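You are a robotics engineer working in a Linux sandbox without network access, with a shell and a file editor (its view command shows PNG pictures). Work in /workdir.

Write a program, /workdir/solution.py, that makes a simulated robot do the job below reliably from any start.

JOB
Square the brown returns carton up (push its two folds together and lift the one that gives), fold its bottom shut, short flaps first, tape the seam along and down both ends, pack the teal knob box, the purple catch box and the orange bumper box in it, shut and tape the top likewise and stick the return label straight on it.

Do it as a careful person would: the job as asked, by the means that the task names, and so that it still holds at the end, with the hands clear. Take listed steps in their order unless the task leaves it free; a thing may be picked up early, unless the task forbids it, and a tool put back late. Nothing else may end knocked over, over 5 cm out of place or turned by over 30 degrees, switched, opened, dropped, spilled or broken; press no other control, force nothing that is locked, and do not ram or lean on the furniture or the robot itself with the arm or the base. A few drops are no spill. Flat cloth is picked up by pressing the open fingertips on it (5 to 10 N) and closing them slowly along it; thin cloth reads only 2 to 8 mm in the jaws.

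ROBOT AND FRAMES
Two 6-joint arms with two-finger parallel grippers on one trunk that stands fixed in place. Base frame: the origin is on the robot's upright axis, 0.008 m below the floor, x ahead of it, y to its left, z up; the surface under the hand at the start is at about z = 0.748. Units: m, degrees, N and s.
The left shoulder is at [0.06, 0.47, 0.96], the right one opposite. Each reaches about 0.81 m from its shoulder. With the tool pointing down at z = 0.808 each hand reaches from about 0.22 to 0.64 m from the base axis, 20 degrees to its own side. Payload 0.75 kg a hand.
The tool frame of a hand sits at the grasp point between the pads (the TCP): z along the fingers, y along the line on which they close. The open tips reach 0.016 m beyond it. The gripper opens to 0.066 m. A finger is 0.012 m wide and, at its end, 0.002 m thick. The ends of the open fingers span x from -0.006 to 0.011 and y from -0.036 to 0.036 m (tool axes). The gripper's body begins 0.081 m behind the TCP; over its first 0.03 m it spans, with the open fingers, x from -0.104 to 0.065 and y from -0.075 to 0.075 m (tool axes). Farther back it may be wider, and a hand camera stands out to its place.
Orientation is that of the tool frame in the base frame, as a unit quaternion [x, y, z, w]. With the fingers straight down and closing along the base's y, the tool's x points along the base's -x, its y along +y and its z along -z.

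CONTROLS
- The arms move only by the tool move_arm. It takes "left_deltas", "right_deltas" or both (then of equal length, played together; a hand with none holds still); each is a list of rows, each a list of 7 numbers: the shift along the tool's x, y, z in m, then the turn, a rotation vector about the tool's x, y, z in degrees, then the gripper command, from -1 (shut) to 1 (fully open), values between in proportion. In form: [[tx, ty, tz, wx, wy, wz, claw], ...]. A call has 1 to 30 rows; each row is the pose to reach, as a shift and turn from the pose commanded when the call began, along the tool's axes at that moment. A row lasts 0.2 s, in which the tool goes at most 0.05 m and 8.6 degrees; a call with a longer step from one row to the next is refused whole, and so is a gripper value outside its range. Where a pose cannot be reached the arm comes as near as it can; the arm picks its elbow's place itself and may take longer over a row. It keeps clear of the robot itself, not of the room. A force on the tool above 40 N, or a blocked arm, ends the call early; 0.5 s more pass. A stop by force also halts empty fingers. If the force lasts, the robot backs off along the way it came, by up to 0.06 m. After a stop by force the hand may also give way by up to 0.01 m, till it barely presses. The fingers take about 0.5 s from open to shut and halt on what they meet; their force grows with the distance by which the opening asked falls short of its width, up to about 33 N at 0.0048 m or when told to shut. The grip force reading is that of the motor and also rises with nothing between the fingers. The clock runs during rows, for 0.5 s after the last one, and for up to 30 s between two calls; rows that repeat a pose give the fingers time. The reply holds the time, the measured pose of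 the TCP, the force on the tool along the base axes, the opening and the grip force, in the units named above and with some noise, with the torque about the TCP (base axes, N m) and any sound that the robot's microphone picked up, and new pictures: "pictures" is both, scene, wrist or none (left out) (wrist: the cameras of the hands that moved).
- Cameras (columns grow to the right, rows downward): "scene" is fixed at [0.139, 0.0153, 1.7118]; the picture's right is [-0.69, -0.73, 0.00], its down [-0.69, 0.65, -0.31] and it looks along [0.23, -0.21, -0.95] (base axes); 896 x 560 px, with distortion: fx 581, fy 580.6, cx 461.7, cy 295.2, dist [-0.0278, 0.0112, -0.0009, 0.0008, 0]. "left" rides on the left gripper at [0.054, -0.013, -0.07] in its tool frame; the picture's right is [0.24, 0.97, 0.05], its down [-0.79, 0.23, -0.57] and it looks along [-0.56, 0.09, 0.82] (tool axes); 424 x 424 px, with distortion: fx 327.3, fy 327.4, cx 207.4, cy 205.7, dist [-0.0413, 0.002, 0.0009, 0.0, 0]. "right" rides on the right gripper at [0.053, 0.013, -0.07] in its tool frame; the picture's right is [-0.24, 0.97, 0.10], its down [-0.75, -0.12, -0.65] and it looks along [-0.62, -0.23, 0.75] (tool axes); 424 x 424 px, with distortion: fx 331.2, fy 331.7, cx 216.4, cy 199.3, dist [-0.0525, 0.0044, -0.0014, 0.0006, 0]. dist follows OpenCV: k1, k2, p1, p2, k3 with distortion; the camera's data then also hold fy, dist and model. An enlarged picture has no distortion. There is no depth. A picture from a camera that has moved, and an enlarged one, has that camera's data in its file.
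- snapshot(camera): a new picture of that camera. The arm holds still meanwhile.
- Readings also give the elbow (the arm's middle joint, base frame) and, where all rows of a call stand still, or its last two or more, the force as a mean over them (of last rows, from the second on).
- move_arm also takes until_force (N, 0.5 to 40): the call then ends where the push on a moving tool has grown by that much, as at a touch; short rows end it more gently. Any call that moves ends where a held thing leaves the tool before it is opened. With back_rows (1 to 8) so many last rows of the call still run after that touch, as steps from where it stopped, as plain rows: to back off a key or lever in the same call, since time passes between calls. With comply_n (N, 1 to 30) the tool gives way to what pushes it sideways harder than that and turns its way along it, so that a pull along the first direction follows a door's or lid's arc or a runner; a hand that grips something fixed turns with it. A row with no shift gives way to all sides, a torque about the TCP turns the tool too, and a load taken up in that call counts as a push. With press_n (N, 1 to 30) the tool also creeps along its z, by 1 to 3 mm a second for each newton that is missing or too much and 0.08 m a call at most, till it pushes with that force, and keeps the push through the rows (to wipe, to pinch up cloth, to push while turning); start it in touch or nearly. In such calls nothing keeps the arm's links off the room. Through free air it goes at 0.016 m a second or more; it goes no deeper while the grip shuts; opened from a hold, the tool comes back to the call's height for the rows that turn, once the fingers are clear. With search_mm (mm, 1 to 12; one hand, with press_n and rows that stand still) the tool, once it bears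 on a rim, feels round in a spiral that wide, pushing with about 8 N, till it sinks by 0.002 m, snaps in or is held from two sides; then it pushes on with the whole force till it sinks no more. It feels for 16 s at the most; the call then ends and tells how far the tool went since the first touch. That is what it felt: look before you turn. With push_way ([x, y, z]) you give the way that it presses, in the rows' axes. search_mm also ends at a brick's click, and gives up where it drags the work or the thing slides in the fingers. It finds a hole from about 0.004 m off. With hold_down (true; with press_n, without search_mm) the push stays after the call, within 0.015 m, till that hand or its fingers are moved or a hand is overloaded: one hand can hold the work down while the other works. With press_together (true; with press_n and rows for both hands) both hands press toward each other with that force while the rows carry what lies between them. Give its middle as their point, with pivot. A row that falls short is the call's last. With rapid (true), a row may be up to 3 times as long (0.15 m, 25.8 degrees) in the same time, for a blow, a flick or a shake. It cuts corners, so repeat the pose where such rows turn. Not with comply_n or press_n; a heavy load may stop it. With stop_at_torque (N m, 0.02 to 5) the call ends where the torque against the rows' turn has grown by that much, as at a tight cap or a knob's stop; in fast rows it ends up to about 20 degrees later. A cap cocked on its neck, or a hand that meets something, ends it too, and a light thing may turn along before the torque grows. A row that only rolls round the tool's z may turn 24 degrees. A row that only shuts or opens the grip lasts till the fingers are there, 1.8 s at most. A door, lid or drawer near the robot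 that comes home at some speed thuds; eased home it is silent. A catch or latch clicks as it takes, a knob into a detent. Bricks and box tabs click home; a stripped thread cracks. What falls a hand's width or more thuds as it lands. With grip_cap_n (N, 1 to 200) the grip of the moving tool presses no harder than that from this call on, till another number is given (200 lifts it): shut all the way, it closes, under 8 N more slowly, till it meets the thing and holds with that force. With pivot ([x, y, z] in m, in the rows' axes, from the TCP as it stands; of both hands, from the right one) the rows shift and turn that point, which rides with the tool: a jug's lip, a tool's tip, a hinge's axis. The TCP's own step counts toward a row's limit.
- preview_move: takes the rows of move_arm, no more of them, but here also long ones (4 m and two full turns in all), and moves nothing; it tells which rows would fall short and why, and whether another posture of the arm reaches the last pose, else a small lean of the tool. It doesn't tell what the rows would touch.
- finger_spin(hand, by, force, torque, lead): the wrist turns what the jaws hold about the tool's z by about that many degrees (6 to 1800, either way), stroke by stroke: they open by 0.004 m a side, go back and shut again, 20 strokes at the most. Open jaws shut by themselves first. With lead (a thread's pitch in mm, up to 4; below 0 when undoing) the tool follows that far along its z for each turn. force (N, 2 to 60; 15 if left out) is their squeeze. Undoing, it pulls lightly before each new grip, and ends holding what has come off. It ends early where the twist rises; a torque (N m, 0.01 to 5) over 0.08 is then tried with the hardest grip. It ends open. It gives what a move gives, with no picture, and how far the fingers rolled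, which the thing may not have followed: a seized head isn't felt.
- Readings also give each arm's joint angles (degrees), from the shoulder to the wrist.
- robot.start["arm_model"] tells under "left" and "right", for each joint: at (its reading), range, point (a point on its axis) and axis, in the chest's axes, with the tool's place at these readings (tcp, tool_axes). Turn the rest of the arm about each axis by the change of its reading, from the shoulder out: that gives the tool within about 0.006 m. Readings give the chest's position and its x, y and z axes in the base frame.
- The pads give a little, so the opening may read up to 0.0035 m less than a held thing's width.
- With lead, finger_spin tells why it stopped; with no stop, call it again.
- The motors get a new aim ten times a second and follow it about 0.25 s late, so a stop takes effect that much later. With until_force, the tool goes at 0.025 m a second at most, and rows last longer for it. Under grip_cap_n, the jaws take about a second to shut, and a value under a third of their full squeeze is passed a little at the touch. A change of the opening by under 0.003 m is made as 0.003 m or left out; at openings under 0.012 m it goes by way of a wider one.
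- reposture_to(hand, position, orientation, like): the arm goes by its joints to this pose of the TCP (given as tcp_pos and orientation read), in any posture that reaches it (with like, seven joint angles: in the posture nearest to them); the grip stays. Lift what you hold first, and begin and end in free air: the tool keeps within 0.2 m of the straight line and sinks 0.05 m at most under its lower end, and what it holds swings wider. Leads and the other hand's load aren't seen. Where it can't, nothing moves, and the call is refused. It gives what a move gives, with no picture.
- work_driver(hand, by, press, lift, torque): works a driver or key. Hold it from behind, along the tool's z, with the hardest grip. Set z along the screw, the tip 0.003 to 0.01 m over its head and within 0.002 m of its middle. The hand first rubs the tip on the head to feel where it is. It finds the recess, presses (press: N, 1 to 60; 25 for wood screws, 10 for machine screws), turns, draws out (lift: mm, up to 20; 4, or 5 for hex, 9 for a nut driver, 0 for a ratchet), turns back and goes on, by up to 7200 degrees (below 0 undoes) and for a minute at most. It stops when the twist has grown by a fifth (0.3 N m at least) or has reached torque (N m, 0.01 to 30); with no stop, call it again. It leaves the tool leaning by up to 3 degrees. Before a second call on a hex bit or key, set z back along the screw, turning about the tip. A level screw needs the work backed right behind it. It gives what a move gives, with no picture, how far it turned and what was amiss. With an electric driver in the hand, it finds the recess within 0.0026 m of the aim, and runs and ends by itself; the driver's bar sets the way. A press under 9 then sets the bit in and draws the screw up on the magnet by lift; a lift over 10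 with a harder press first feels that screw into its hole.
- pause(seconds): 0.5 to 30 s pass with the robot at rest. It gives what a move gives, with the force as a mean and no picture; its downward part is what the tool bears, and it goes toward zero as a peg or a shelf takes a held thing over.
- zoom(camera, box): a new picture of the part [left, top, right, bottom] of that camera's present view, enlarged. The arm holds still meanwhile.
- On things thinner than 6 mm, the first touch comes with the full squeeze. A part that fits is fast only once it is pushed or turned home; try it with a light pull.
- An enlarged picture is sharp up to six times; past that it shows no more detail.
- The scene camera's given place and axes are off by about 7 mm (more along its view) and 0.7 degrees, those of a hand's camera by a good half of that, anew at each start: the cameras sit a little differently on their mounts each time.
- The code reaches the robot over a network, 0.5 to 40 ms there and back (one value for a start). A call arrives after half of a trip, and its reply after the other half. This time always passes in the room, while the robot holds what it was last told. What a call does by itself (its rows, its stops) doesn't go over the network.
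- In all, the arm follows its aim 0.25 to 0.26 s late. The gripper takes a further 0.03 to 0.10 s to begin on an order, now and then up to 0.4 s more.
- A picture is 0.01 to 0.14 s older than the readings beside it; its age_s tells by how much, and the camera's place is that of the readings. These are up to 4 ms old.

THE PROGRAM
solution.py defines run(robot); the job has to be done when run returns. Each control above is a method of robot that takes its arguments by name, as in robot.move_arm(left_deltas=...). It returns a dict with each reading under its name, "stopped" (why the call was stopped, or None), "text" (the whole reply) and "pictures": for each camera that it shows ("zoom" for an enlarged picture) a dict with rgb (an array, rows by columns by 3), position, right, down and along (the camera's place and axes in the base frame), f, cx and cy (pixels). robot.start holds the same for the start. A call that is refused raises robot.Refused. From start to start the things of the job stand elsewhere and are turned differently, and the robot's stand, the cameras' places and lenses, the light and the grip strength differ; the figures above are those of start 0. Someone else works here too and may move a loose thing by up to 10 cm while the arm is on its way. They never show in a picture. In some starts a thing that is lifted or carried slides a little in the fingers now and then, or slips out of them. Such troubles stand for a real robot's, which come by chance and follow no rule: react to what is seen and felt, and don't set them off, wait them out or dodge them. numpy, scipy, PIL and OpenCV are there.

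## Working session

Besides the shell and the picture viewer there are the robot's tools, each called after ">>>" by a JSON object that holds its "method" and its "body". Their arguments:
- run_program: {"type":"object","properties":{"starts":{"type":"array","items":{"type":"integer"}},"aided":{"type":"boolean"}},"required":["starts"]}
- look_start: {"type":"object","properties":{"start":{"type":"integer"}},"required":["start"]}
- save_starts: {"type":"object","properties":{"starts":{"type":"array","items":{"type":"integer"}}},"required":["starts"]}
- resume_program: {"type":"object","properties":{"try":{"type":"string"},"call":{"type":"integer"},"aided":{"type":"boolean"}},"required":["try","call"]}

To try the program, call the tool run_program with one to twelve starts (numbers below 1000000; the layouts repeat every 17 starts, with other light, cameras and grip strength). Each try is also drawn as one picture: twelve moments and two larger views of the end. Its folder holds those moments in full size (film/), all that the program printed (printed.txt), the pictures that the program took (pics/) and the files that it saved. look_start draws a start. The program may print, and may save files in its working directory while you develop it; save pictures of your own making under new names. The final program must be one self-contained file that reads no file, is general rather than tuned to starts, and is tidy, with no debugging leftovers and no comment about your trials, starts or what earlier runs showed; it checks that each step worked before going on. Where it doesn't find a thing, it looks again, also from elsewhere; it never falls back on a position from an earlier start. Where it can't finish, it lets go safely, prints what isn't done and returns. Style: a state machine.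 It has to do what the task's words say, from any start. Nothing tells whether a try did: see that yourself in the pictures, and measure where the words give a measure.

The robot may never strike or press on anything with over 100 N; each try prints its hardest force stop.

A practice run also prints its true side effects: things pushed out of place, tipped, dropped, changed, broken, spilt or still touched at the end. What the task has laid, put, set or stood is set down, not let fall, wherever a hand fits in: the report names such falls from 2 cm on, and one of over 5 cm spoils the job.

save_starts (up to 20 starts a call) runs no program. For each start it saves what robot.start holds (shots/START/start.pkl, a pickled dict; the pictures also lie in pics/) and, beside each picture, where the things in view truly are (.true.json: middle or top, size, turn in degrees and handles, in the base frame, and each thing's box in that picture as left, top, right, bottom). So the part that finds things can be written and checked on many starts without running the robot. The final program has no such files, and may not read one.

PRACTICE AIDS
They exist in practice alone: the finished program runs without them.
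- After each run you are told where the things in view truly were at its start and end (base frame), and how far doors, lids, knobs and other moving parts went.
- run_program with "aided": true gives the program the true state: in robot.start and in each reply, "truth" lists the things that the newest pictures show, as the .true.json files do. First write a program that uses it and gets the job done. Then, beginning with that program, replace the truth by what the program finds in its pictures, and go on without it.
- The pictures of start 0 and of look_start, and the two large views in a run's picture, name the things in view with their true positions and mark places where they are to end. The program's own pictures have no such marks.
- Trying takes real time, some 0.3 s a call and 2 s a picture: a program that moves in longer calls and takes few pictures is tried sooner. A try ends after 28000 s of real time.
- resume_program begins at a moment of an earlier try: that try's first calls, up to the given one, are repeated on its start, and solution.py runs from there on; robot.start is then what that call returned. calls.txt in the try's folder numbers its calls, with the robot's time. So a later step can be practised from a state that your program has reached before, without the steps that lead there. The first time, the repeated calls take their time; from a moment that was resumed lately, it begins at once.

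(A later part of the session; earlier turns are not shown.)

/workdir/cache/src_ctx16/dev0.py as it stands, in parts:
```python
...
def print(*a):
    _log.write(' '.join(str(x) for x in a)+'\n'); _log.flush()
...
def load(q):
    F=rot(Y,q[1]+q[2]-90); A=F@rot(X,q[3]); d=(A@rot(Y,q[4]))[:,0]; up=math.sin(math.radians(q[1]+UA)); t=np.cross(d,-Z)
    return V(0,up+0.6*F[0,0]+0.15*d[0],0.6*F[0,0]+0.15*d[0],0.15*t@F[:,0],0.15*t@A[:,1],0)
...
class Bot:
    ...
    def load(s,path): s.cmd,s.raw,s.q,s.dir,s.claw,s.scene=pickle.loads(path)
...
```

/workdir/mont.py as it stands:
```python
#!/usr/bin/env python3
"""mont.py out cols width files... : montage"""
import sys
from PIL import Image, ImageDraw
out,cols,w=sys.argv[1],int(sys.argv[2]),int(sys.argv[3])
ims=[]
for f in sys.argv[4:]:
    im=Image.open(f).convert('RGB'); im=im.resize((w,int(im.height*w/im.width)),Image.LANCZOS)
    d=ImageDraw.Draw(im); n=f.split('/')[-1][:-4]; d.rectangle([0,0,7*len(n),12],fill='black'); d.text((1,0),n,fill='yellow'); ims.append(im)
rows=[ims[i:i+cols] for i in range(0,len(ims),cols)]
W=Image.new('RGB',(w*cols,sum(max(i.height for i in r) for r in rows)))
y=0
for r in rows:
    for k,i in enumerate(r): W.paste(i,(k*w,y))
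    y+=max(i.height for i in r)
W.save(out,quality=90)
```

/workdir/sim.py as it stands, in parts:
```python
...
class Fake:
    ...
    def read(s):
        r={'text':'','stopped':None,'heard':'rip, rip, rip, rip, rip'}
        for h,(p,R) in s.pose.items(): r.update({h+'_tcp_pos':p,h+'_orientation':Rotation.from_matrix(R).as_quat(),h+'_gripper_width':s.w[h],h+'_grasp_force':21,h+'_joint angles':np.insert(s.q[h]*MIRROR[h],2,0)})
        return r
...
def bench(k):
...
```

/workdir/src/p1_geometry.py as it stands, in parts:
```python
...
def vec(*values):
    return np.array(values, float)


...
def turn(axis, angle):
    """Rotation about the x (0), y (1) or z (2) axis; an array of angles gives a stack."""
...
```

```bash
cd /workdir && W=190 ./F 610 310 362 | head -50; python3 ed.py pinch_path best_pinch carry_by_flap; grep -n "^PINCH_STYLES\|^SWING_OUT" -A1 src/p7_carton.py
```

```text
310 T [-2,0,2] [-6,0,2] | BB=91 FB=91 LB=98 LW=90 RB=98 [.293 -.218 .908] y-80
312 T [0,0,-1] [-6,0,2] | BB=91 FB=91 LB=98 LW=90 RB=98 [.373 -.204 .829] y-79 t1
314 T [2,2,5] [-7,1,2] | BB=91 FB=91 LB=98 LW=90 RB=98 [.451 -.188 .913] y-80
316 T [5,-3,18] [-4,1,2] | BB=91 FB=91 LB=97 LW=90 RB=97 RT=3 [.453 -.188 .8] y-79 t83
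321 carton (.374 -.217 -82 .730 92 -9 -7 -13 -1.859) .161 | BB=91 LB=97 LW=90 [.447 -.195 .801] y-81
325 carton (.375 -.220 -82 .730 91 -6 -5 -15 -1.921) .181 | BB=91 LB=97 LW=90 [.447 -.195 .801] y-81
325 == SET_IN_PLACE
325 spot (.375 -.170 -36) .61
325 pinch 1
329 carton (.374 -.219 -83 .730 89 -6 -1.876 -12 .676) .247 | BB=91 LB=97 LW=90 RB=97 [.447 -.195 .801] y-81
339 carton (.376 -.167 -33 .730 87 -10 -4 -14 -4) .135 | BB=91 LW=90 [.416 -.09 .804] y-33
343 carton (.376 -.167 -33 .730 87 -10 -4 -14 -4) .136 | BB=91 LW=90 [.416 -.09 .804] y-33
347 carton (.376 -.167 -33 .730 87 -9 -4 -14 -4) .139 | BB=91 LW=90 [.416 -.09 .804] y-33
347 FAIL look<carry_by_flap<set_in_place ('the carton was not found')
348 T | BB=91 LW=90 [.416 -.09 .804] y-33
348 == RECOVER
358 carton (.377 -.168 -33 .730 89 -10 -5 19 -4) .138 | LW=90 [.416 -.09 .804] y-33
358 carton (.377 -.168 -33 .730 89 -10 -5 19 -4) .138 | LW=90 [.416 -.09 .804] y-33
358 FAIL find_carton<recover ('the carton was not found')
359 T | LW=90 [.416 -.09 .804] y-33
359 == RECOVER

def pinch_path(carton, goal, slant, sense, on_way, side=LEFT_SIDE):
    """The way of a hand that takes the carton by a long flap, lifts it, swings it up if it lies, and sets it down."""
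    hinge, axes = carton.hinge(side)
    fingers = carton.axes @ vec(-sin(slant), 0, -cos(slant))
    hand, dipped = (frame(fingers - dip * Z, sense * axes[:, 0]) for dip in (0, 0.3 * (carton.posture == LYING)))
    pinch = hinge + (FLAP - 0.022) * axes[:, 2] - hand @ PAD_MIDDLE
    stations = [(0, carton.centre[2] + 0.055, 0), (on_way / 2, goal.centre[2] + 0.03, 0.05)]
    stations += [(on_way, goal.centre[2] + 0.05, share) for share in (0.1, 0.3, 0.5, 0.7, 0.9)]
    stations += [(1, goal.centre[2] + up, share) for up, share in ((0.045, 0.92), (0.008, 0.95), (0, 1))]
    path = [Waypoint(pinch - back * dipped[:, 2] + up * Z, dipped, 0.2)
            for back, up in ((0.034 / cos(slant), 0.04), (0.034 / cos(slant), -0.004), (0, 0.002))]
    for way, height, share in stations:
        centre, yaw = carton.toward(goal, way, height)
        turned = turn(2, yaw - carton.yaw) @ to_matrix(share * (goal.posture - carton.posture) * carton.along)
        path.append(Waypoint(centre + turned @ (pinch - carton.centre), turned @ hand, SHUT))
    return path + [moved(path[-1], 0.036 * Z)._replace(claw=0.2)]

def best_pinch(mover, carton, goal, ignore=()):
    sides = [LEFT_SIDE] if carton.posture == LYING else [side for side in LONG_FLAPS if carton.flaps[side] < UNFOLDED]
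    (hand, path), ease = easiest(((hand, pinch_path(carton, goal, *style, side))
                                  for hand, *style in PINCH_STYLES for side in sides),
                                 lambda way: mover.ease(*way, (FLAT, CARTON, *ignore)))
    return {hand: path}, ease

def carry_by_flap(bench, goal):
    """Stands the open carton at a place with one hand; between two, the bare tube would fold up."""
    mover = bench.mover
    (hand, path), = bench.approach(CARTON, lambda: best_pinch(mover, bench.things[CARTON], goal)[0]).items()
    mover.go(0.07, **{hand: path[1:3]})
    mover.grip(hand, SHUT, grip_cap_n=200)
    bench.rivals = [goal.with_params(np.r_[goal.params[:5], bench.things[CARTON].flaps])]
    bench.lift(hand, Cargo(CARTON, BOARD, 0, NO_BALLS), 0.05)
    mover.go(0.1, **{hand: path[3:-1]})
    mover.check_hold(hand)
    mover.grip(hand, path[-1].claw)
    mover.arms[hand].cargo = EMPTY
    bench.note(CARTON, bench.rivals[0])
    mover.go(**{hand: path[-1:]})
    bench.look(CARTON, step_back=True)
    bench.rivals = []

220:PINCH_STYLES = [(hand, slant, sense, on_way) for hand, slants in ((RIGHT, (15, 25, 0, 40, 52)), (LEFT, (-55, -40)))
221-                for slant in slants for sense in (-1, 1) for on_way in (0.5, 1, 0)]
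222:SWING_OUT = 0.035  # how far the foot of a carton that is stood up may hang out to its left side
223-
```

View /workdir/runs/100_start610/film.png

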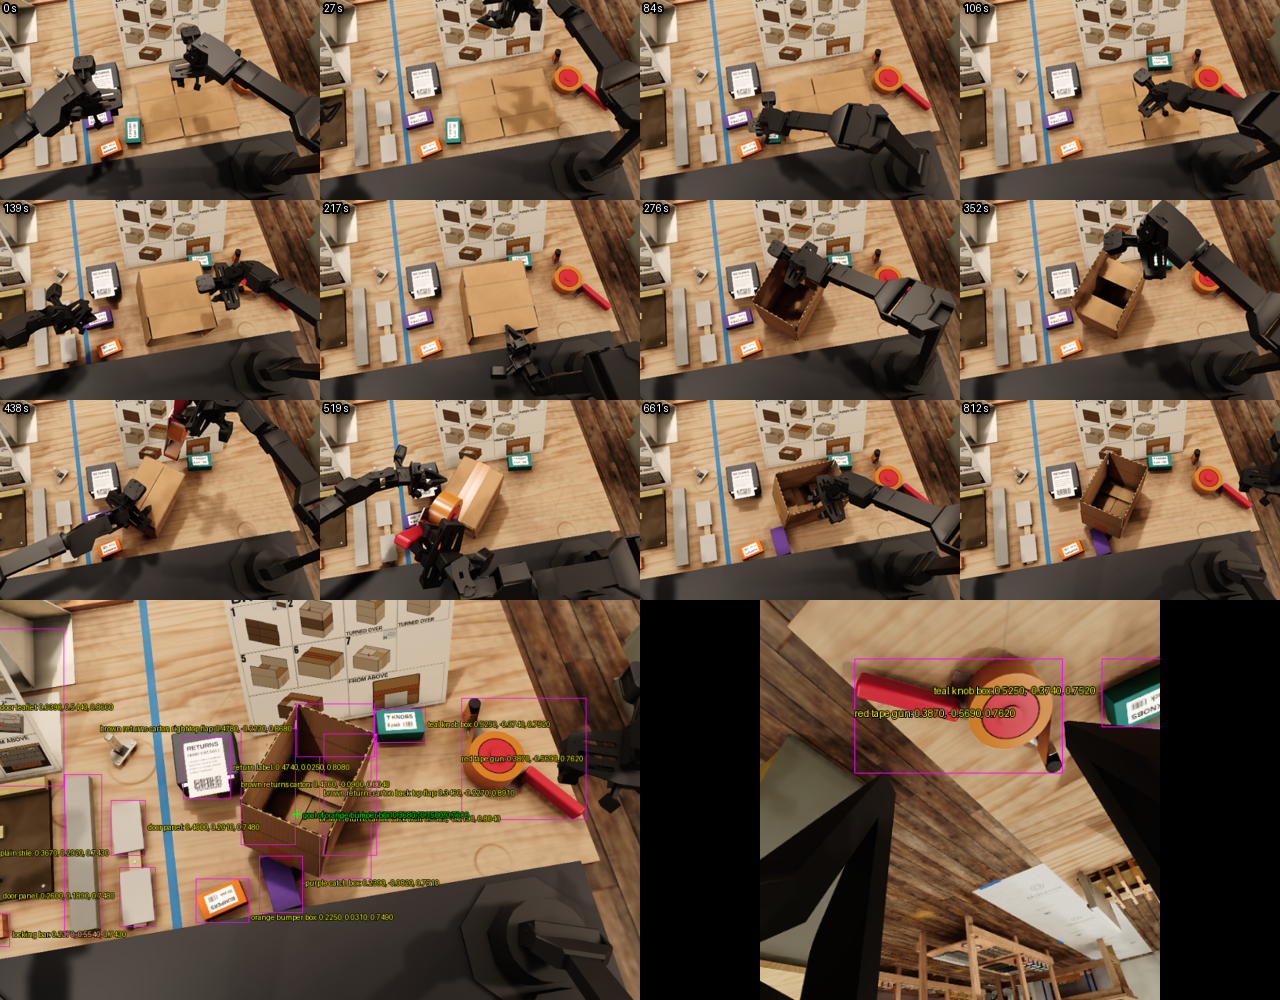

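```bash
cd /workdir && W=150 ./F 610 268 310 | head -50; grep -n "purple" runs/100_start610/log.txt | cut -c1-150; python3 ed.py sliding_room turning_room slide turn_over carry_between best_pair in_and_out
```

```text
271 carton (.374 -.148 -38 .730 89 95 92 85 90) .335 | BB=91 FB=91 LB=99 LW=90 RB=99 [.328 -.204 .86] y-37
271 bare [] [.94 .93 .86 .61 .78 .83 .87 .93 .97 1.01 1.01 .93 .83 .74 .56 .35 .26]
271 == SET_IN_PLACE
271 spot (.375 -.200 -80) .53
271 spot (.375 -.200 -39) .61
271 shift purple catch box (-.090 .045 -90 0 0) .195 ['left']
275 find purple catch box (.353 .061 96 .730 1.052) .659 | [.351 .066 .751] 96
277   astride (-.000 .002 .000)
282 T [2,-2,8] [-2,-1,-1] | BB=91 LB=99 LW=90 [.328 -.204 .86] y-37
289 carton (.373 -.147 -38 .730 89 95 92 85 90) .254 | BB=91 FB=91 LB=99 LW=90 RB=99 [.328 -.204 .86] y-37
293 T [-14,-7,-2] [9,-16,3] | BB=91 FB=91 LB=98 LW=90 RB=98 [.314 -.236 .86] y-53 t88
295 T [6,3,0] [6,-16,3] | BB=91 FB=91 LB=98 LW=90 RB=98 [.303 -.228 .86] y-78 t86
300 carton (.372 -.211 -80 .730 88 95 92 85 90) .35 | BB=91 FB=91 LB=98 LW=90 RB=98 [.297 -.22 .86] y-79
300 == SET_IN_PLACE
300 == TURN_OVER
304 carton (.371 -.210 -80 .730 89 95 92 85 90) .34 | BB=91 FB=91 LB=98 LW=90 RB=98 [.297 -.22 .86] y-79
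308 T [0,0,2] [-5,0,2] | BB=91 FB=91 LB=98 LW=90 RB=98 [.295 -.218 .861] y-80
310 T [-2,0,2] [-6,0,2] | BB=91 FB=91 LB=98 LW=90 RB=98 [.293 -.218 .908] y-80

8:[28 44] find purple catch box (0.354 0.061 96 0.730 1.052) 0.764 | [0.351, 0.066, 0.751] 96.0
144:[271 546] shift purple catch box (-0.090 0.045 -90 0 0) 0.195 ['left']
145:[275 566] find purple catch box (0.353 0.061 96 0.730 1.052) 0.659 | [0.351, 0.066, 0.751] 96.0
229:[454 812] TODO ['teal knob box', 'purple catch box', 'orange bumper box', 'taping the top shut', 'return label']
def sliding_room(carton, goal):
    """The space on the table that the carton sweeps when it is slid."""
    return [carton.part_way(goal, share).footprint() for share in (0.5, 1)]

def turning_room(carton):
    """The space on the table that the carton and the hands take up when it is turned over."""
    return [carton.footprint(), Slab(carton.top(-0.065), carton.axes, vec(END_FACE + 0.11, 0.035, 0.2))]

def slide(bench, goal):
    """Takes the carton between both hands and slides it to a place, or as far toward it as they reach."""
    stage, _ = next_stage(bench.mover, bench.things[CARTON], goal)
    paths = bench.approach(CARTON, lambda: best_slide(bench.mover, bench.things[CARTON], stage)[0])
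    bench.rivals = [stage]
    carry_between(bench, paths, (5, 6))

def turn_over(bench):
    """Takes the carton between both hands and sets it down the other way up."""
    paths = bench.approach(CARTON,
                           lambda: best_pair(bench.mover, turning_path, TURNING_STYLES, bench.things[CARTON])[0])
    place = bench.things[CARTON].params[:4]
    bench.rivals = [Carton(LYING, np.r_[place, [90] * 5], taped=True), Carton(UPRIGHT, np.r_[place, 90, 0, 0, 0, 0])]
    carry_between(bench, paths, (6, 7, 11, 15, 17))

    def turn_over(self):
        if self.in_place():
            clear_boxes(self.bench, turning_room(self.carton))
            turn_over(self.bench)
        if self.carton.posture == UPRIGHT:
            self.to_do.remove(TURNING)
            self.spot = None
        return State.SET_IN_PLACE

def carry_between(bench, paths, checks):
    """Takes the carton between the hands to its last rival, making sure of the hold after some numbers of waypoints."""
    mover = bench.mover

    def go(speed, start, end=None):
        mover.go(speed, **{hand: path[start:end] for hand, path in paths.items()})

    go(0.08, 1, 2)
    go(0.04, 2, 4)
    for hand in HANDS:
        mover.arms[hand].cargo = Cargo(CARTON, mover.opening(hand), 0, NO_BALLS)
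    for start, end in zip((4, *checks), checks):
        if mover.closing_in() <= 0.02:
            go(0.07, start, end)
            TRACE(mover, bench, True)
    for hand in HANDS:
        mover.arms[hand].cargo = EMPTY
    require(mover.closing_in() <= 0.02, "the carton has slipped out of the hands")
    bench.note(CARTON, bench.rivals[-1])
    go(0.06, -3)
    bench.look(CARTON, step_back=True)
    bench.rivals = []

def best_pair(mover, way, styles, *details, ignore=()):
    """Paths of a kind for both hands on opposite sides of the carton, and how easy they are."""
    paths, eases = {}, {}
    for hand in HANDS:
        paths[hand], eases[hand] = easiest((way(hand, style, *details) for style in styles[hand]),
                                           lambda path: mover.ease(hand, path, (FLAT, CARTON, *ignore)))
    return paths, min(eases.values())

def in_and_out(path):
    """A path on which a hand bears on a wall, with the way up to the wall and away from it."""
    first, last = (moved(waypoint, -0.02 * unit(waypoint.force)) for waypoint in (path[0], path[-1]))
    return [moved(first, 0.07 * Z - 0.02 * unit(path[0].force)), first, moved(path[0], NOUGHT), *path,
            moved(path[-1], NOUGHT), moved(last, 0.01 * Z), moved(last, 0.06 * Z - 0.01 * unit(path[-1].force))]
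```

```bash
cd /workdir && grep "zoom" runs/100_start610/calls.txt | awk '$1>272 && $1<312 {print $1}' | tr '\n' ' '; python3 mont.py v/a.jpg 3 470 $(./PIC 100_610 $(grep "zoom" runs/100_start610/calls.txt | awk '$1>280 && $1<305 {print $1}'))
```

```text
274 282 287 293 295 298 302 308 310 
```

View /workdir/v/a.jpg

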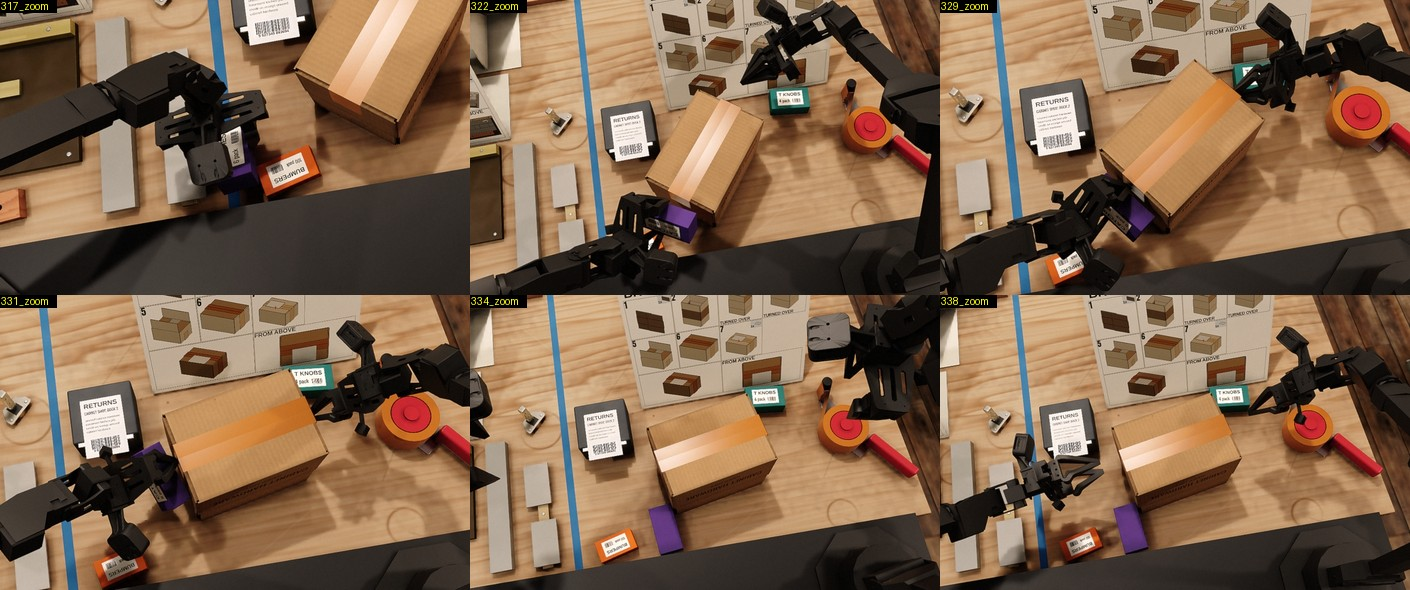

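```bash
cd /workdir && awk -F, '{n=substr($1,2)+0; if(n>=277&&n<=287) print}' runs/100_start610/readings.txt | cut -c1-70; python3 - <<'EOF'
import glob,json,re
# all releases: width before, after, after lifting
for d in sorted(glob.glob('runs/100*/readings.txt')):
    R=[json.loads(l) for l in open(d)]; o=[]
    for i in (3,6):
        for a,b,c in zip(R,R[1:],R[2:]):
            if 0.038<a[i]<0.057 and 0.001<b[i]-a[i]<0.009: o.append('%s%.1f+%.1f'%('lr'[i//6],a[i]*1e3,(b[i]-a[i])*1e3))
    print(d[14:18],*o)
EOF
```

```text
[277, [0.3531, 0.0757, 0.7702], [0.1, 0.1, 3.1], 0.0658, [0.2623, -0.5
[278, [0.3525, 0.0759, 0.7689], [-0.4, 1.1, 3.9], 0.0522, [0.2623, -0.
[279, [0.3542, 0.0745, 0.8183], [2.1, -3.2, -7.8], 0.0522, [0.2623, -0
[280, [0.2688, 0.1138, 0.8212], [-5.1, 6.0, 0.4], 0.0522, [0.2623, -0.
[281, [0.2708, 0.1097, 0.7826], [-0.5, 3.2, 17.2], 0.0522, [0.2623, -0
[283, [0.2705, 0.1096, 0.7781], [-1.5, 2.7, 16.8], 0.0522, [0.2623, -0
[284, [0.2671, 0.1115, 0.7686], [2.0, -0.7, 3.1], 0.0593, [0.2623, -0.
[285, [0.2667, 0.114, 0.8164], [0.2, -0.4, -6.3], 0.0591, [0.2623, -0.
[286, [0.2593, -0.0319, 0.9376], [-1.7, 7.8, 0.5], 0.0576, [0.5046, -0
523/ l54.6+5.9 r50.4+5.9
600/ l55.2+6.0 l55.2+6.0 r55.2+6.0 r55.2+6.2 r52.8+5.6 r47.2+6.0
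601/ l47.7+6.1 l43.2+6.1 l48.6+6.1 l48.6+6.1 l43.5+6.1 r48.6+6.1 r46.7+6.1 r41.6+6.1
602/ l51.1+6.0 l49.2+6.0 l51.1+6.0 l49.2+6.0 l43.7+6.0 r51.1+6.3 r49.0+6.0 r43.7+6.0
603/ l52.8+6.1 l50.5+6.0 l52.8+6.1 l50.5+6.0 l45.2+6.1 r52.8+6.1 r50.5+6.0 r45.2+6.1
604/ l52.4+5.8 l44.8+5.9 r53.8+5.8 r52.4+6.4 r50.1+6.2 r44.8+5.9
605/ l49.7+6.2
606/ l49.8+6.1 l49.4+6.1 l49.8+6.1 l49.8+6.1 l47.5+6.1 l42.6+5.7 r49.8+6.1 r47.5+6.1 r42.6+5.7
607/ l50.8+6.2 l50.8+6.2 l43.6+5.9 r48.8+6.0 r51.0+6.2 r48.8+6.2 r43.6+5.9
608/ l48.2+6.1 l56.6+5.8 l56.0+6.2 l53.8+6.1 l53.8+6.1 l46.2+5.9 r54.0+6.2 r51.8+5.9 r46.2+5.9
609/ l52.7+6.2 l45.4+6.1 r54.7+6.1 r53.3+5.9 r50.9+6.0 r45.4+6.1
610/ l52.2+7.1 r54.4+6.0
```

```bash
cd /workdir && cat > exp/t_gap.py <<'EOF'
exec(open('/workdir/sim.py').read())
import json
def LOG(*a): pass
for k in range(17):
    b=bench(k); T={}
    for f in glob.glob(f'shots/{k}/pics/*.true.json')+glob.glob(f'shots/{k}/*.true.json'):
        d=json.load(open(f)); d=d if isinstance(d,list) else d.get('things',d)
        for t in d: T[t['name'],tuple(t.get('centre',()))]=t
    o=[]
    for (n,c),t in T.items():
        if 'door panel' in n:
            P=vec(*c)+np.array(list(itertools.product((-.5,0,.5),repeat=3)))*t['size']@turn(2,t['yaw']).T
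            o.append(round(-1000*max(cv2.pointPolygonTest(b.own_area,(float(x),float(y)),True) for x,y,_ in P)))
    print(k,o,end='; ')
EOF
(echo "import glob"; cat exp/t_gap.py) | python3 -; echo; W=190 ./F 523 28 160 | grep -v "^[0-9]* [Tt] \|miss\|push\|calib" | head -60
```

```text
0 [32, 14]; 1 [43]; 2 [15, -2]; 3 [21, 25]; 4 [4]; 5 []; 6 [33, 35]; 7 [34, 26]; 8 [19, 17]; 9 [55, 54]; 10 []; 11 [32, 25]; 12 [20, 23]; 13 [23]; 14 [55, 63]; 15 [54]; 16 [31, 60]; 
28 find flat carton (.430 -.132 -95 .738 1.000) .432 | [.429 -.13 .74] -95
28 find tape gun (.495 -.485 48 .738 1.000) .513 | [.494 -.486 .767] 47
28 find return label (.610 .076 4 .738 1.000) .555 | [.609 .075 .813] -86
28 find leaflet (.682 -.222 -1.154 .738 1.000) .454
28 find teal knob box (.383 .150 15 .738 1.038) .668 | [.383 .149 .757] -165
28 find purple catch box (.495 .079 85 .738 1.044) .762 | [.495 .078 .756] -95
28 find orange bumper box (.374 .045 146 .738 1.046) .699 | [.374 .044 .754] 146
28 edge .327
28 == MAKE_ROOM
28 drag (0 0)
28 spot (.435 -.155 -40) .53
28 shift orange bumper box (.240 -.255 -60 0 0) .4 ['right']
31 find orange bumper box (.374 .043 146 .738 1.046) .648 | [.374 .044 .754] 146
33   astride (-.002 -.000 .000)
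40 == OPEN_UP
40   ease .69
44 find flat carton (.430 -.132 -95 .738 1.000) .392 | [.429 -.13 .74] -95
44   ease .724
65 FAIL pop_open<open_up ('the carton has not opened')
66 == RECOVER
78 carton (.414 -.119 -95 .738 2 0 0 0 0) .393 | LW=2 [.414 -.118 .74] y-95 t0
78 find flat carton (.415 -.119 -95 .738 1.000) .449 | [.414 -.118 .74] -95
78 == MAKE_ROOM
78 drag (0 0)
78 spot (.435 -.155 -40) .53
78 shift purple catch box (.015 .045 0 0 0) .591 ['left']
82 find purple catch box (.495 .079 85 .738 1.044) .674 | [.495 .078 .756] -95
84   astride (-.001 .001 -.001)
91 == OPEN_UP
91   ease .759
95 find flat carton (.415 -.120 -95 .738 1.000) .409 | [.414 -.118 .74] -95
95   ease .752
109 == SQUARE
126 carton (.414 -.123 -93 .738 80 0 0 0 0) .344 | LW=80 [.415 -.124 .74] y-93 t0
126 == SET_IN_PLACE
126 spot (.435 -.155 -40) .507
126 pinch -.947
126 spot (.435 -.155 -80) .61
126 spot (.435 -.155 -40) .53
126 shift orange bumper box (-.000 -.060 0 0 0) .4 ['right']
130 find orange bumper box (.611 -.213 84 .738 1.046) .603 | [.612 -.214 .754] 85
130 FAIL pick_box<shift_box<set_aside<clear_boxes<set_in_place ("the orange bumper box has come to lie out of the right hand's reach")
131 == RECOVER
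142 carton (.414 -.123 -93 .738 80 0 0 0 0) .346 | LW=80 [.415 -.124 .74] y-93 t0
142 find flat carton (.413 -.119 -92 .738 1.000) .118 | [.415 -.124 .74] -93
142 == SET_IN_PLACE
142 pinch -.962
142 spot (.435 -.155 -80) .61
142 spot (.435 -.155 -40) .53
142 draw orange bumper box (.000 .030 0) -.195 ['right']
142 FAIL plan<approach<draw_in<shift_box<set_aside<clear_boxes<set_in_place ('the orange bumper box lies out of reach')
143 == RECOVER
153 carton (.414 -.123 -93 .738 80 0 0 0 0) .359 | LW=80 [.415 -.124 .74] y-93 t0
153 find flat carton (.300 -.190 -94 .738 1.000) .131 | [.415 -.124 .74] -93
153 == SET_IN_PLACE
153 pinch -.956
153 spot (.435 -.155 -80) .61
153 spot (.435 -.155 -40) .53
153 draw orange bumper box (.000 .030 0) -.207 ['right']
153 FAIL plan<approach<draw_in<shift_box<set_aside<clear_boxes<set_in_place ('the orange bumper box lies out of reach')
```

```bash
cd /workdir && wc -l src/*.py && cat src/p9c*.py
```

```text
   156 src/dev0.py
    86 src/harness.py
   220 src/p1_geometry.py
   395 src/p2_motion.py
   210 src/p3_cameras.py
   157 src/p4_fitting.py
   197 src/p5_things.py
   365 src/p6_bench.py
   557 src/p7_carton.py
   229 src/p8_boxes.py
   286 src/p9_tape.py
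   119 src/p9b_label.py
   253 src/p9c_job.py
     6 src/q_run.py
  3236 total
# ---------------------------------------------------------------- the job

MOST_SETBACKS = 9  # in one state before the job is given up
MOST_VISITS = 25  # to one state for one task
MOST_MOVES = 7  # of the carton for one task
SQUARING, BOTTOM, TURNING, TOP = "squaring up", "taping the bottom shut", "turning over", "taping the top shut"
WORDING = {LABEL: f"sticking the {LABEL} on straight", **{name: f"packing the {name}" for name in BOXES}}


class State(enum.Enum):
    SURVEY = enum.auto()
    MAKE_ROOM = enum.auto()
    OPEN_UP = enum.auto()
    SQUARE = enum.auto()
    SET_IN_PLACE = enum.auto()
    SPREAD_LONG = enum.auto()
    FOLD_SHORT = enum.auto()
    CREASE_SHORT = enum.auto()
    FOLD_LONG = enum.auto()
    TAKE_GUN = enum.auto()
    TAPE = enum.auto()
    RETURN_GUN = enum.auto()
    CHECK_TAPE = enum.auto()
    TURN_OVER = enum.auto()
    PACK = enum.auto()
    TAKE_LABEL = enum.auto()
    STICK_LABEL = enum.auto()
    RUB_LABEL = enum.auto()
    RECOVER = enum.auto()
    WITHDRAW = enum.auto()
    DONE = enum.auto()


class Job:
    """The state machine. Each state has a method of its name that returns the next state.

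    A state that finds that its step has not worked raises Setback; it is then begun anew by way of RECOVER.
    """

    def __init__(self, robot):
        self.mover = Mover(robot)
        self.bench = Bench(self.mover)
        self.to_do = [SQUARING, BOTTOM, TURNING, *BOXES, TOP, LABEL]
        self.flaps, self.taping = SHORT_FLAPS + LONG_FLAPS, Taping()  # still to be folded and taped on this side
        self.spot = None  # where the carton is to stand for the next task
        self.gun_home = self.gun_left_at = None
        self.interrupted = State.SURVEY
        self.visits, self.setbacks, self.moves = Counter(), Counter(), Counter()

    @property
    def carton(self):
        return self.bench.things[CARTON]

    def step(self, state):
        """A state as it is used for the present task."""
        return state, len(self.to_do)

    def in_place(self):
        """Whether the carton stands where the next task can be done."""
        if self.carton.posture != self.spot.posture:
            return False
        return alike(self.carton.params, self.spot.params, 0.8) or self.to_do[0] != TURNING and min(
            standing_ease(self.bench, self.carton), work_ease(self.mover, self.carton)) > 0.35

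    def next_work(self):
        """The state that goes on with the carton once it stands in place."""
        if self.to_do[0] not in (BOTTOM, TOP):
            return State.TURN_OVER if self.to_do[0] == TURNING else State.PACK
        if not self.flaps:
            return State.TAKE_GUN
        if self.flaps[0] in LONG_FLAPS:
            return State.FOLD_LONG
        if self.carton.flaps[self.flaps[0]] >= HALF_FOLDED:
            return State.CREASE_SHORT
        caught = self.setbacks[self.step(State.FOLD_SHORT)] > self.visits[self.step(State.SPREAD_LONG)]
        return State.SPREAD_LONG if caught and max(self.carton.flaps[LONG_FLAPS]) > 0.5 else State.FOLD_SHORT

    def holds(self, name):
        return any(arm.cargo.name == name for arm in self.mover.arms.values())

    def advance(self, state):
        """Carries out a state and returns the next one."""
        self.visits[self.step(state)] += state not in (State.RECOVER, State.WITHDRAW)
        try:
            require(self.visits[self.step(state)] <= MOST_VISITS, "the work does not get on")
            return getattr(self, state.name.lower())()
        except Exception as trouble:  # whatever it is, the hands are to let go safely
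            return self.set_back(state, trouble)

    def set_back(self, state, trouble):
        """Counts a setback; after too many in one step, the job is wound up."""
        print(f"Setback in {state.name}: {trouble}")
        if state is not State.RECOVER:
            self.interrupted = state
        self.setbacks[self.step(self.interrupted)] += 1
        if self.setbacks[self.step(self.interrupted)] > MOST_SETBACKS:
            if self.interrupted is State.WITHDRAW:
                return State.DONE
            self.interrupted = State.WITHDRAW
        return State.RECOVER

    def survey(self):
        for hand in HANDS:
            self.mover.anchor(hand)
        self.bench.survey(self.setbacks[self.step(State.SURVEY)])
        self.gun_home = self.gun_left_at = self.bench.things[GUN].params
        LOG("edge", self.bench.edge)
        return State.MAKE_ROOM

    def make_room(self):
        bench = self.bench
        goal = place_to_open(bench)
        LOG("drag", (goal - bench.things[FLAT].params)[:2])
        clear_boxes(bench, opening_room(self.mover, goal))
        if np.linalg.norm(goal - bench.things[FLAT].params) > 0.01:
            drag_flat(bench, goal)
        return State.OPEN_UP

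    def open_up(self):
        pop_open(self.bench, (0, -0.0012, 0.0006)[self.setbacks[self.step(State.OPEN_UP)] % 3])
        return State.SQUARE

    def square(self):
        overfold(self.bench)
        require(abs(self.carton.corner - 90) < 10, "the carton is not square")
        self.to_do.remove(SQUARING)
        return State.SET_IN_PLACE

    def set_in_place(self):
        bench, carton, task = self.bench, self.carton, self.to_do[0]
        if self.spot is None:
            posture = BOTTOM_UP if task == BOTTOM else UPRIGHT
            self.spot = turning_spot(bench, carton) if task == TURNING else work_spot(bench, posture)
        if self.in_place():
            return self.next_work()
        self.moves[task] += 1
        require(self.moves[task] <= MOST_MOVES, "the carton does not come to stand where it should")
        if task in (BOTTOM, TEAL) and min(carton.flaps[LONG_FLAPS]) < UNFOLDED:
            stand = next_stand(bench, self.spot)
            clear_boxes(bench, [stand.footprint(), self.spot.footprint(HAND_ROOM)])
            carry_by_flap(bench, stand)
        else:
            room = sliding_room(carton, self.spot) + turning_room(self.spot) * (task == TURNING)
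            clear_boxes(bench, room, [name for name in BOXES if name in self.to_do])
            slide(bench, self.spot)
        return State.SET_IN_PLACE

    def spread_long(self):
        spread_flaps(self.bench)
        return State.SET_IN_PLACE

    def fold_short(self):
        fold_flap(self.bench, self.flaps[0])
        return State.SET_IN_PLACE

    def crease_short(self):
        enough = CREASED[self.flaps[0]] - 2 * self.setbacks[self.step(State.CREASE_SHORT)]
        require(crease_flap(self.bench, self.flaps[0]) >= enough, "a short flap has sprung back")
        self.flaps.pop(0)
        return State.SET_IN_PLACE

    def fold_long(self):
        fold_flap(self.bench, self.flaps[0])
        self.flaps.pop(0)
        return State.SET_IN_PLACE

    def take_gun(self):
        if not self.holds(GUN):
            grip_gun(self.bench)
            found = self.bench.things[GUN].params
            if self.gun_left_at is not None and not alike(found, self.gun_left_at):
                self.gun_home = found  # someone else has given it a new place
            self.gun_left_at = None
            lift_gun(self.bench)
        return State.TAPE if self.taping.to_do else State.RETURN_GUN

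    def tape(self):
        if not self.holds(GUN):
            return State.TAKE_GUN
        if self.in_place():
            tape_seam(self.bench, self.taping)
        return State.RETURN_GUN

    def return_gun(self):
        if self.holds(GUN):
            lay_gun(self.bench, self.gun_home)
        found = self.bench.look(GUN, [RIGHT]).params
        if not alike(found, self.gun_home, 1.8):
            return State.TAKE_GUN
        self.gun_left_at = found
        return State.CHECK_TAPE

    def check_tape(self):
        if self.taping.to_do:
            return State.SET_IN_PLACE
        self.taping.to_do = missing_strokes(self.bench, self.taping, self.setbacks[self.step(State.CHECK_TAPE)])
        require(not self.taping.to_do, "some tape is missing")
        self.flaps, self.taping, self.spot = SHORT_FLAPS + LONG_FLAPS, Taping(), None
        return State.SET_IN_PLACE if self.to_do.pop(0) == BOTTOM else State.TAKE_LABEL

    def turn_over(self):
        if self.in_place():
            clear_boxes(self.bench, turning_room(self.carton))
            turn_over(self.bench)
        if self.carton.posture == UPRIGHT:
            self.to_do.remove(TURNING)
            self.spot = None
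        return State.SET_IN_PLACE

    def pack(self):
        pack_box(self.bench, self.bench.things[self.to_do[0]])
        self.to_do.pop(0)
        return State.PACK if self.to_do[0] in BOXES else State.FOLD_SHORT

    def take_label(self):
        take_label(self.bench)
        return State.STICK_LABEL

    def stick_label(self):
        if not self.holds(LABEL):
            return State.TAKE_LABEL
        stick_label(self.bench)
        return State.RUB_LABEL

    def rub_label(self):
        if abs(rub_label(self.bench)) < 5:
            self.to_do.remove(LABEL)
        return State.WITHDRAW

    def recover(self):
        self.bench.free_hands()
        for hand, arm in self.mover.arms.items():
            if arm.cargo.name in BOXES:
                put_box_back(self.bench, hand)
        if self.interrupted is not State.WITHDRAW:
            self.bench.find_carton()
        if self.interrupted in (State.OPEN_UP, State.SQUARE):
            return State.OPEN_UP if CARTON in self.bench.things else State.MAKE_ROOM
        if self.interrupted in (State.SPREAD_LONG, State.FOLD_SHORT, State.CREASE_SHORT, State.FOLD_LONG, State.PACK):
            return State.SET_IN_PLACE
        return self.interrupted

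    def withdraw(self):
        if self.holds(GUN):
            lay_gun(self.bench, self.gun_home)
        for hand, arm in self.mover.arms.items():
            if arm.cargo is not EMPTY:
                self.mover.let_down([hand])
                self.bench.free_hands()
        self.bench.park()
        return State.DONE
```

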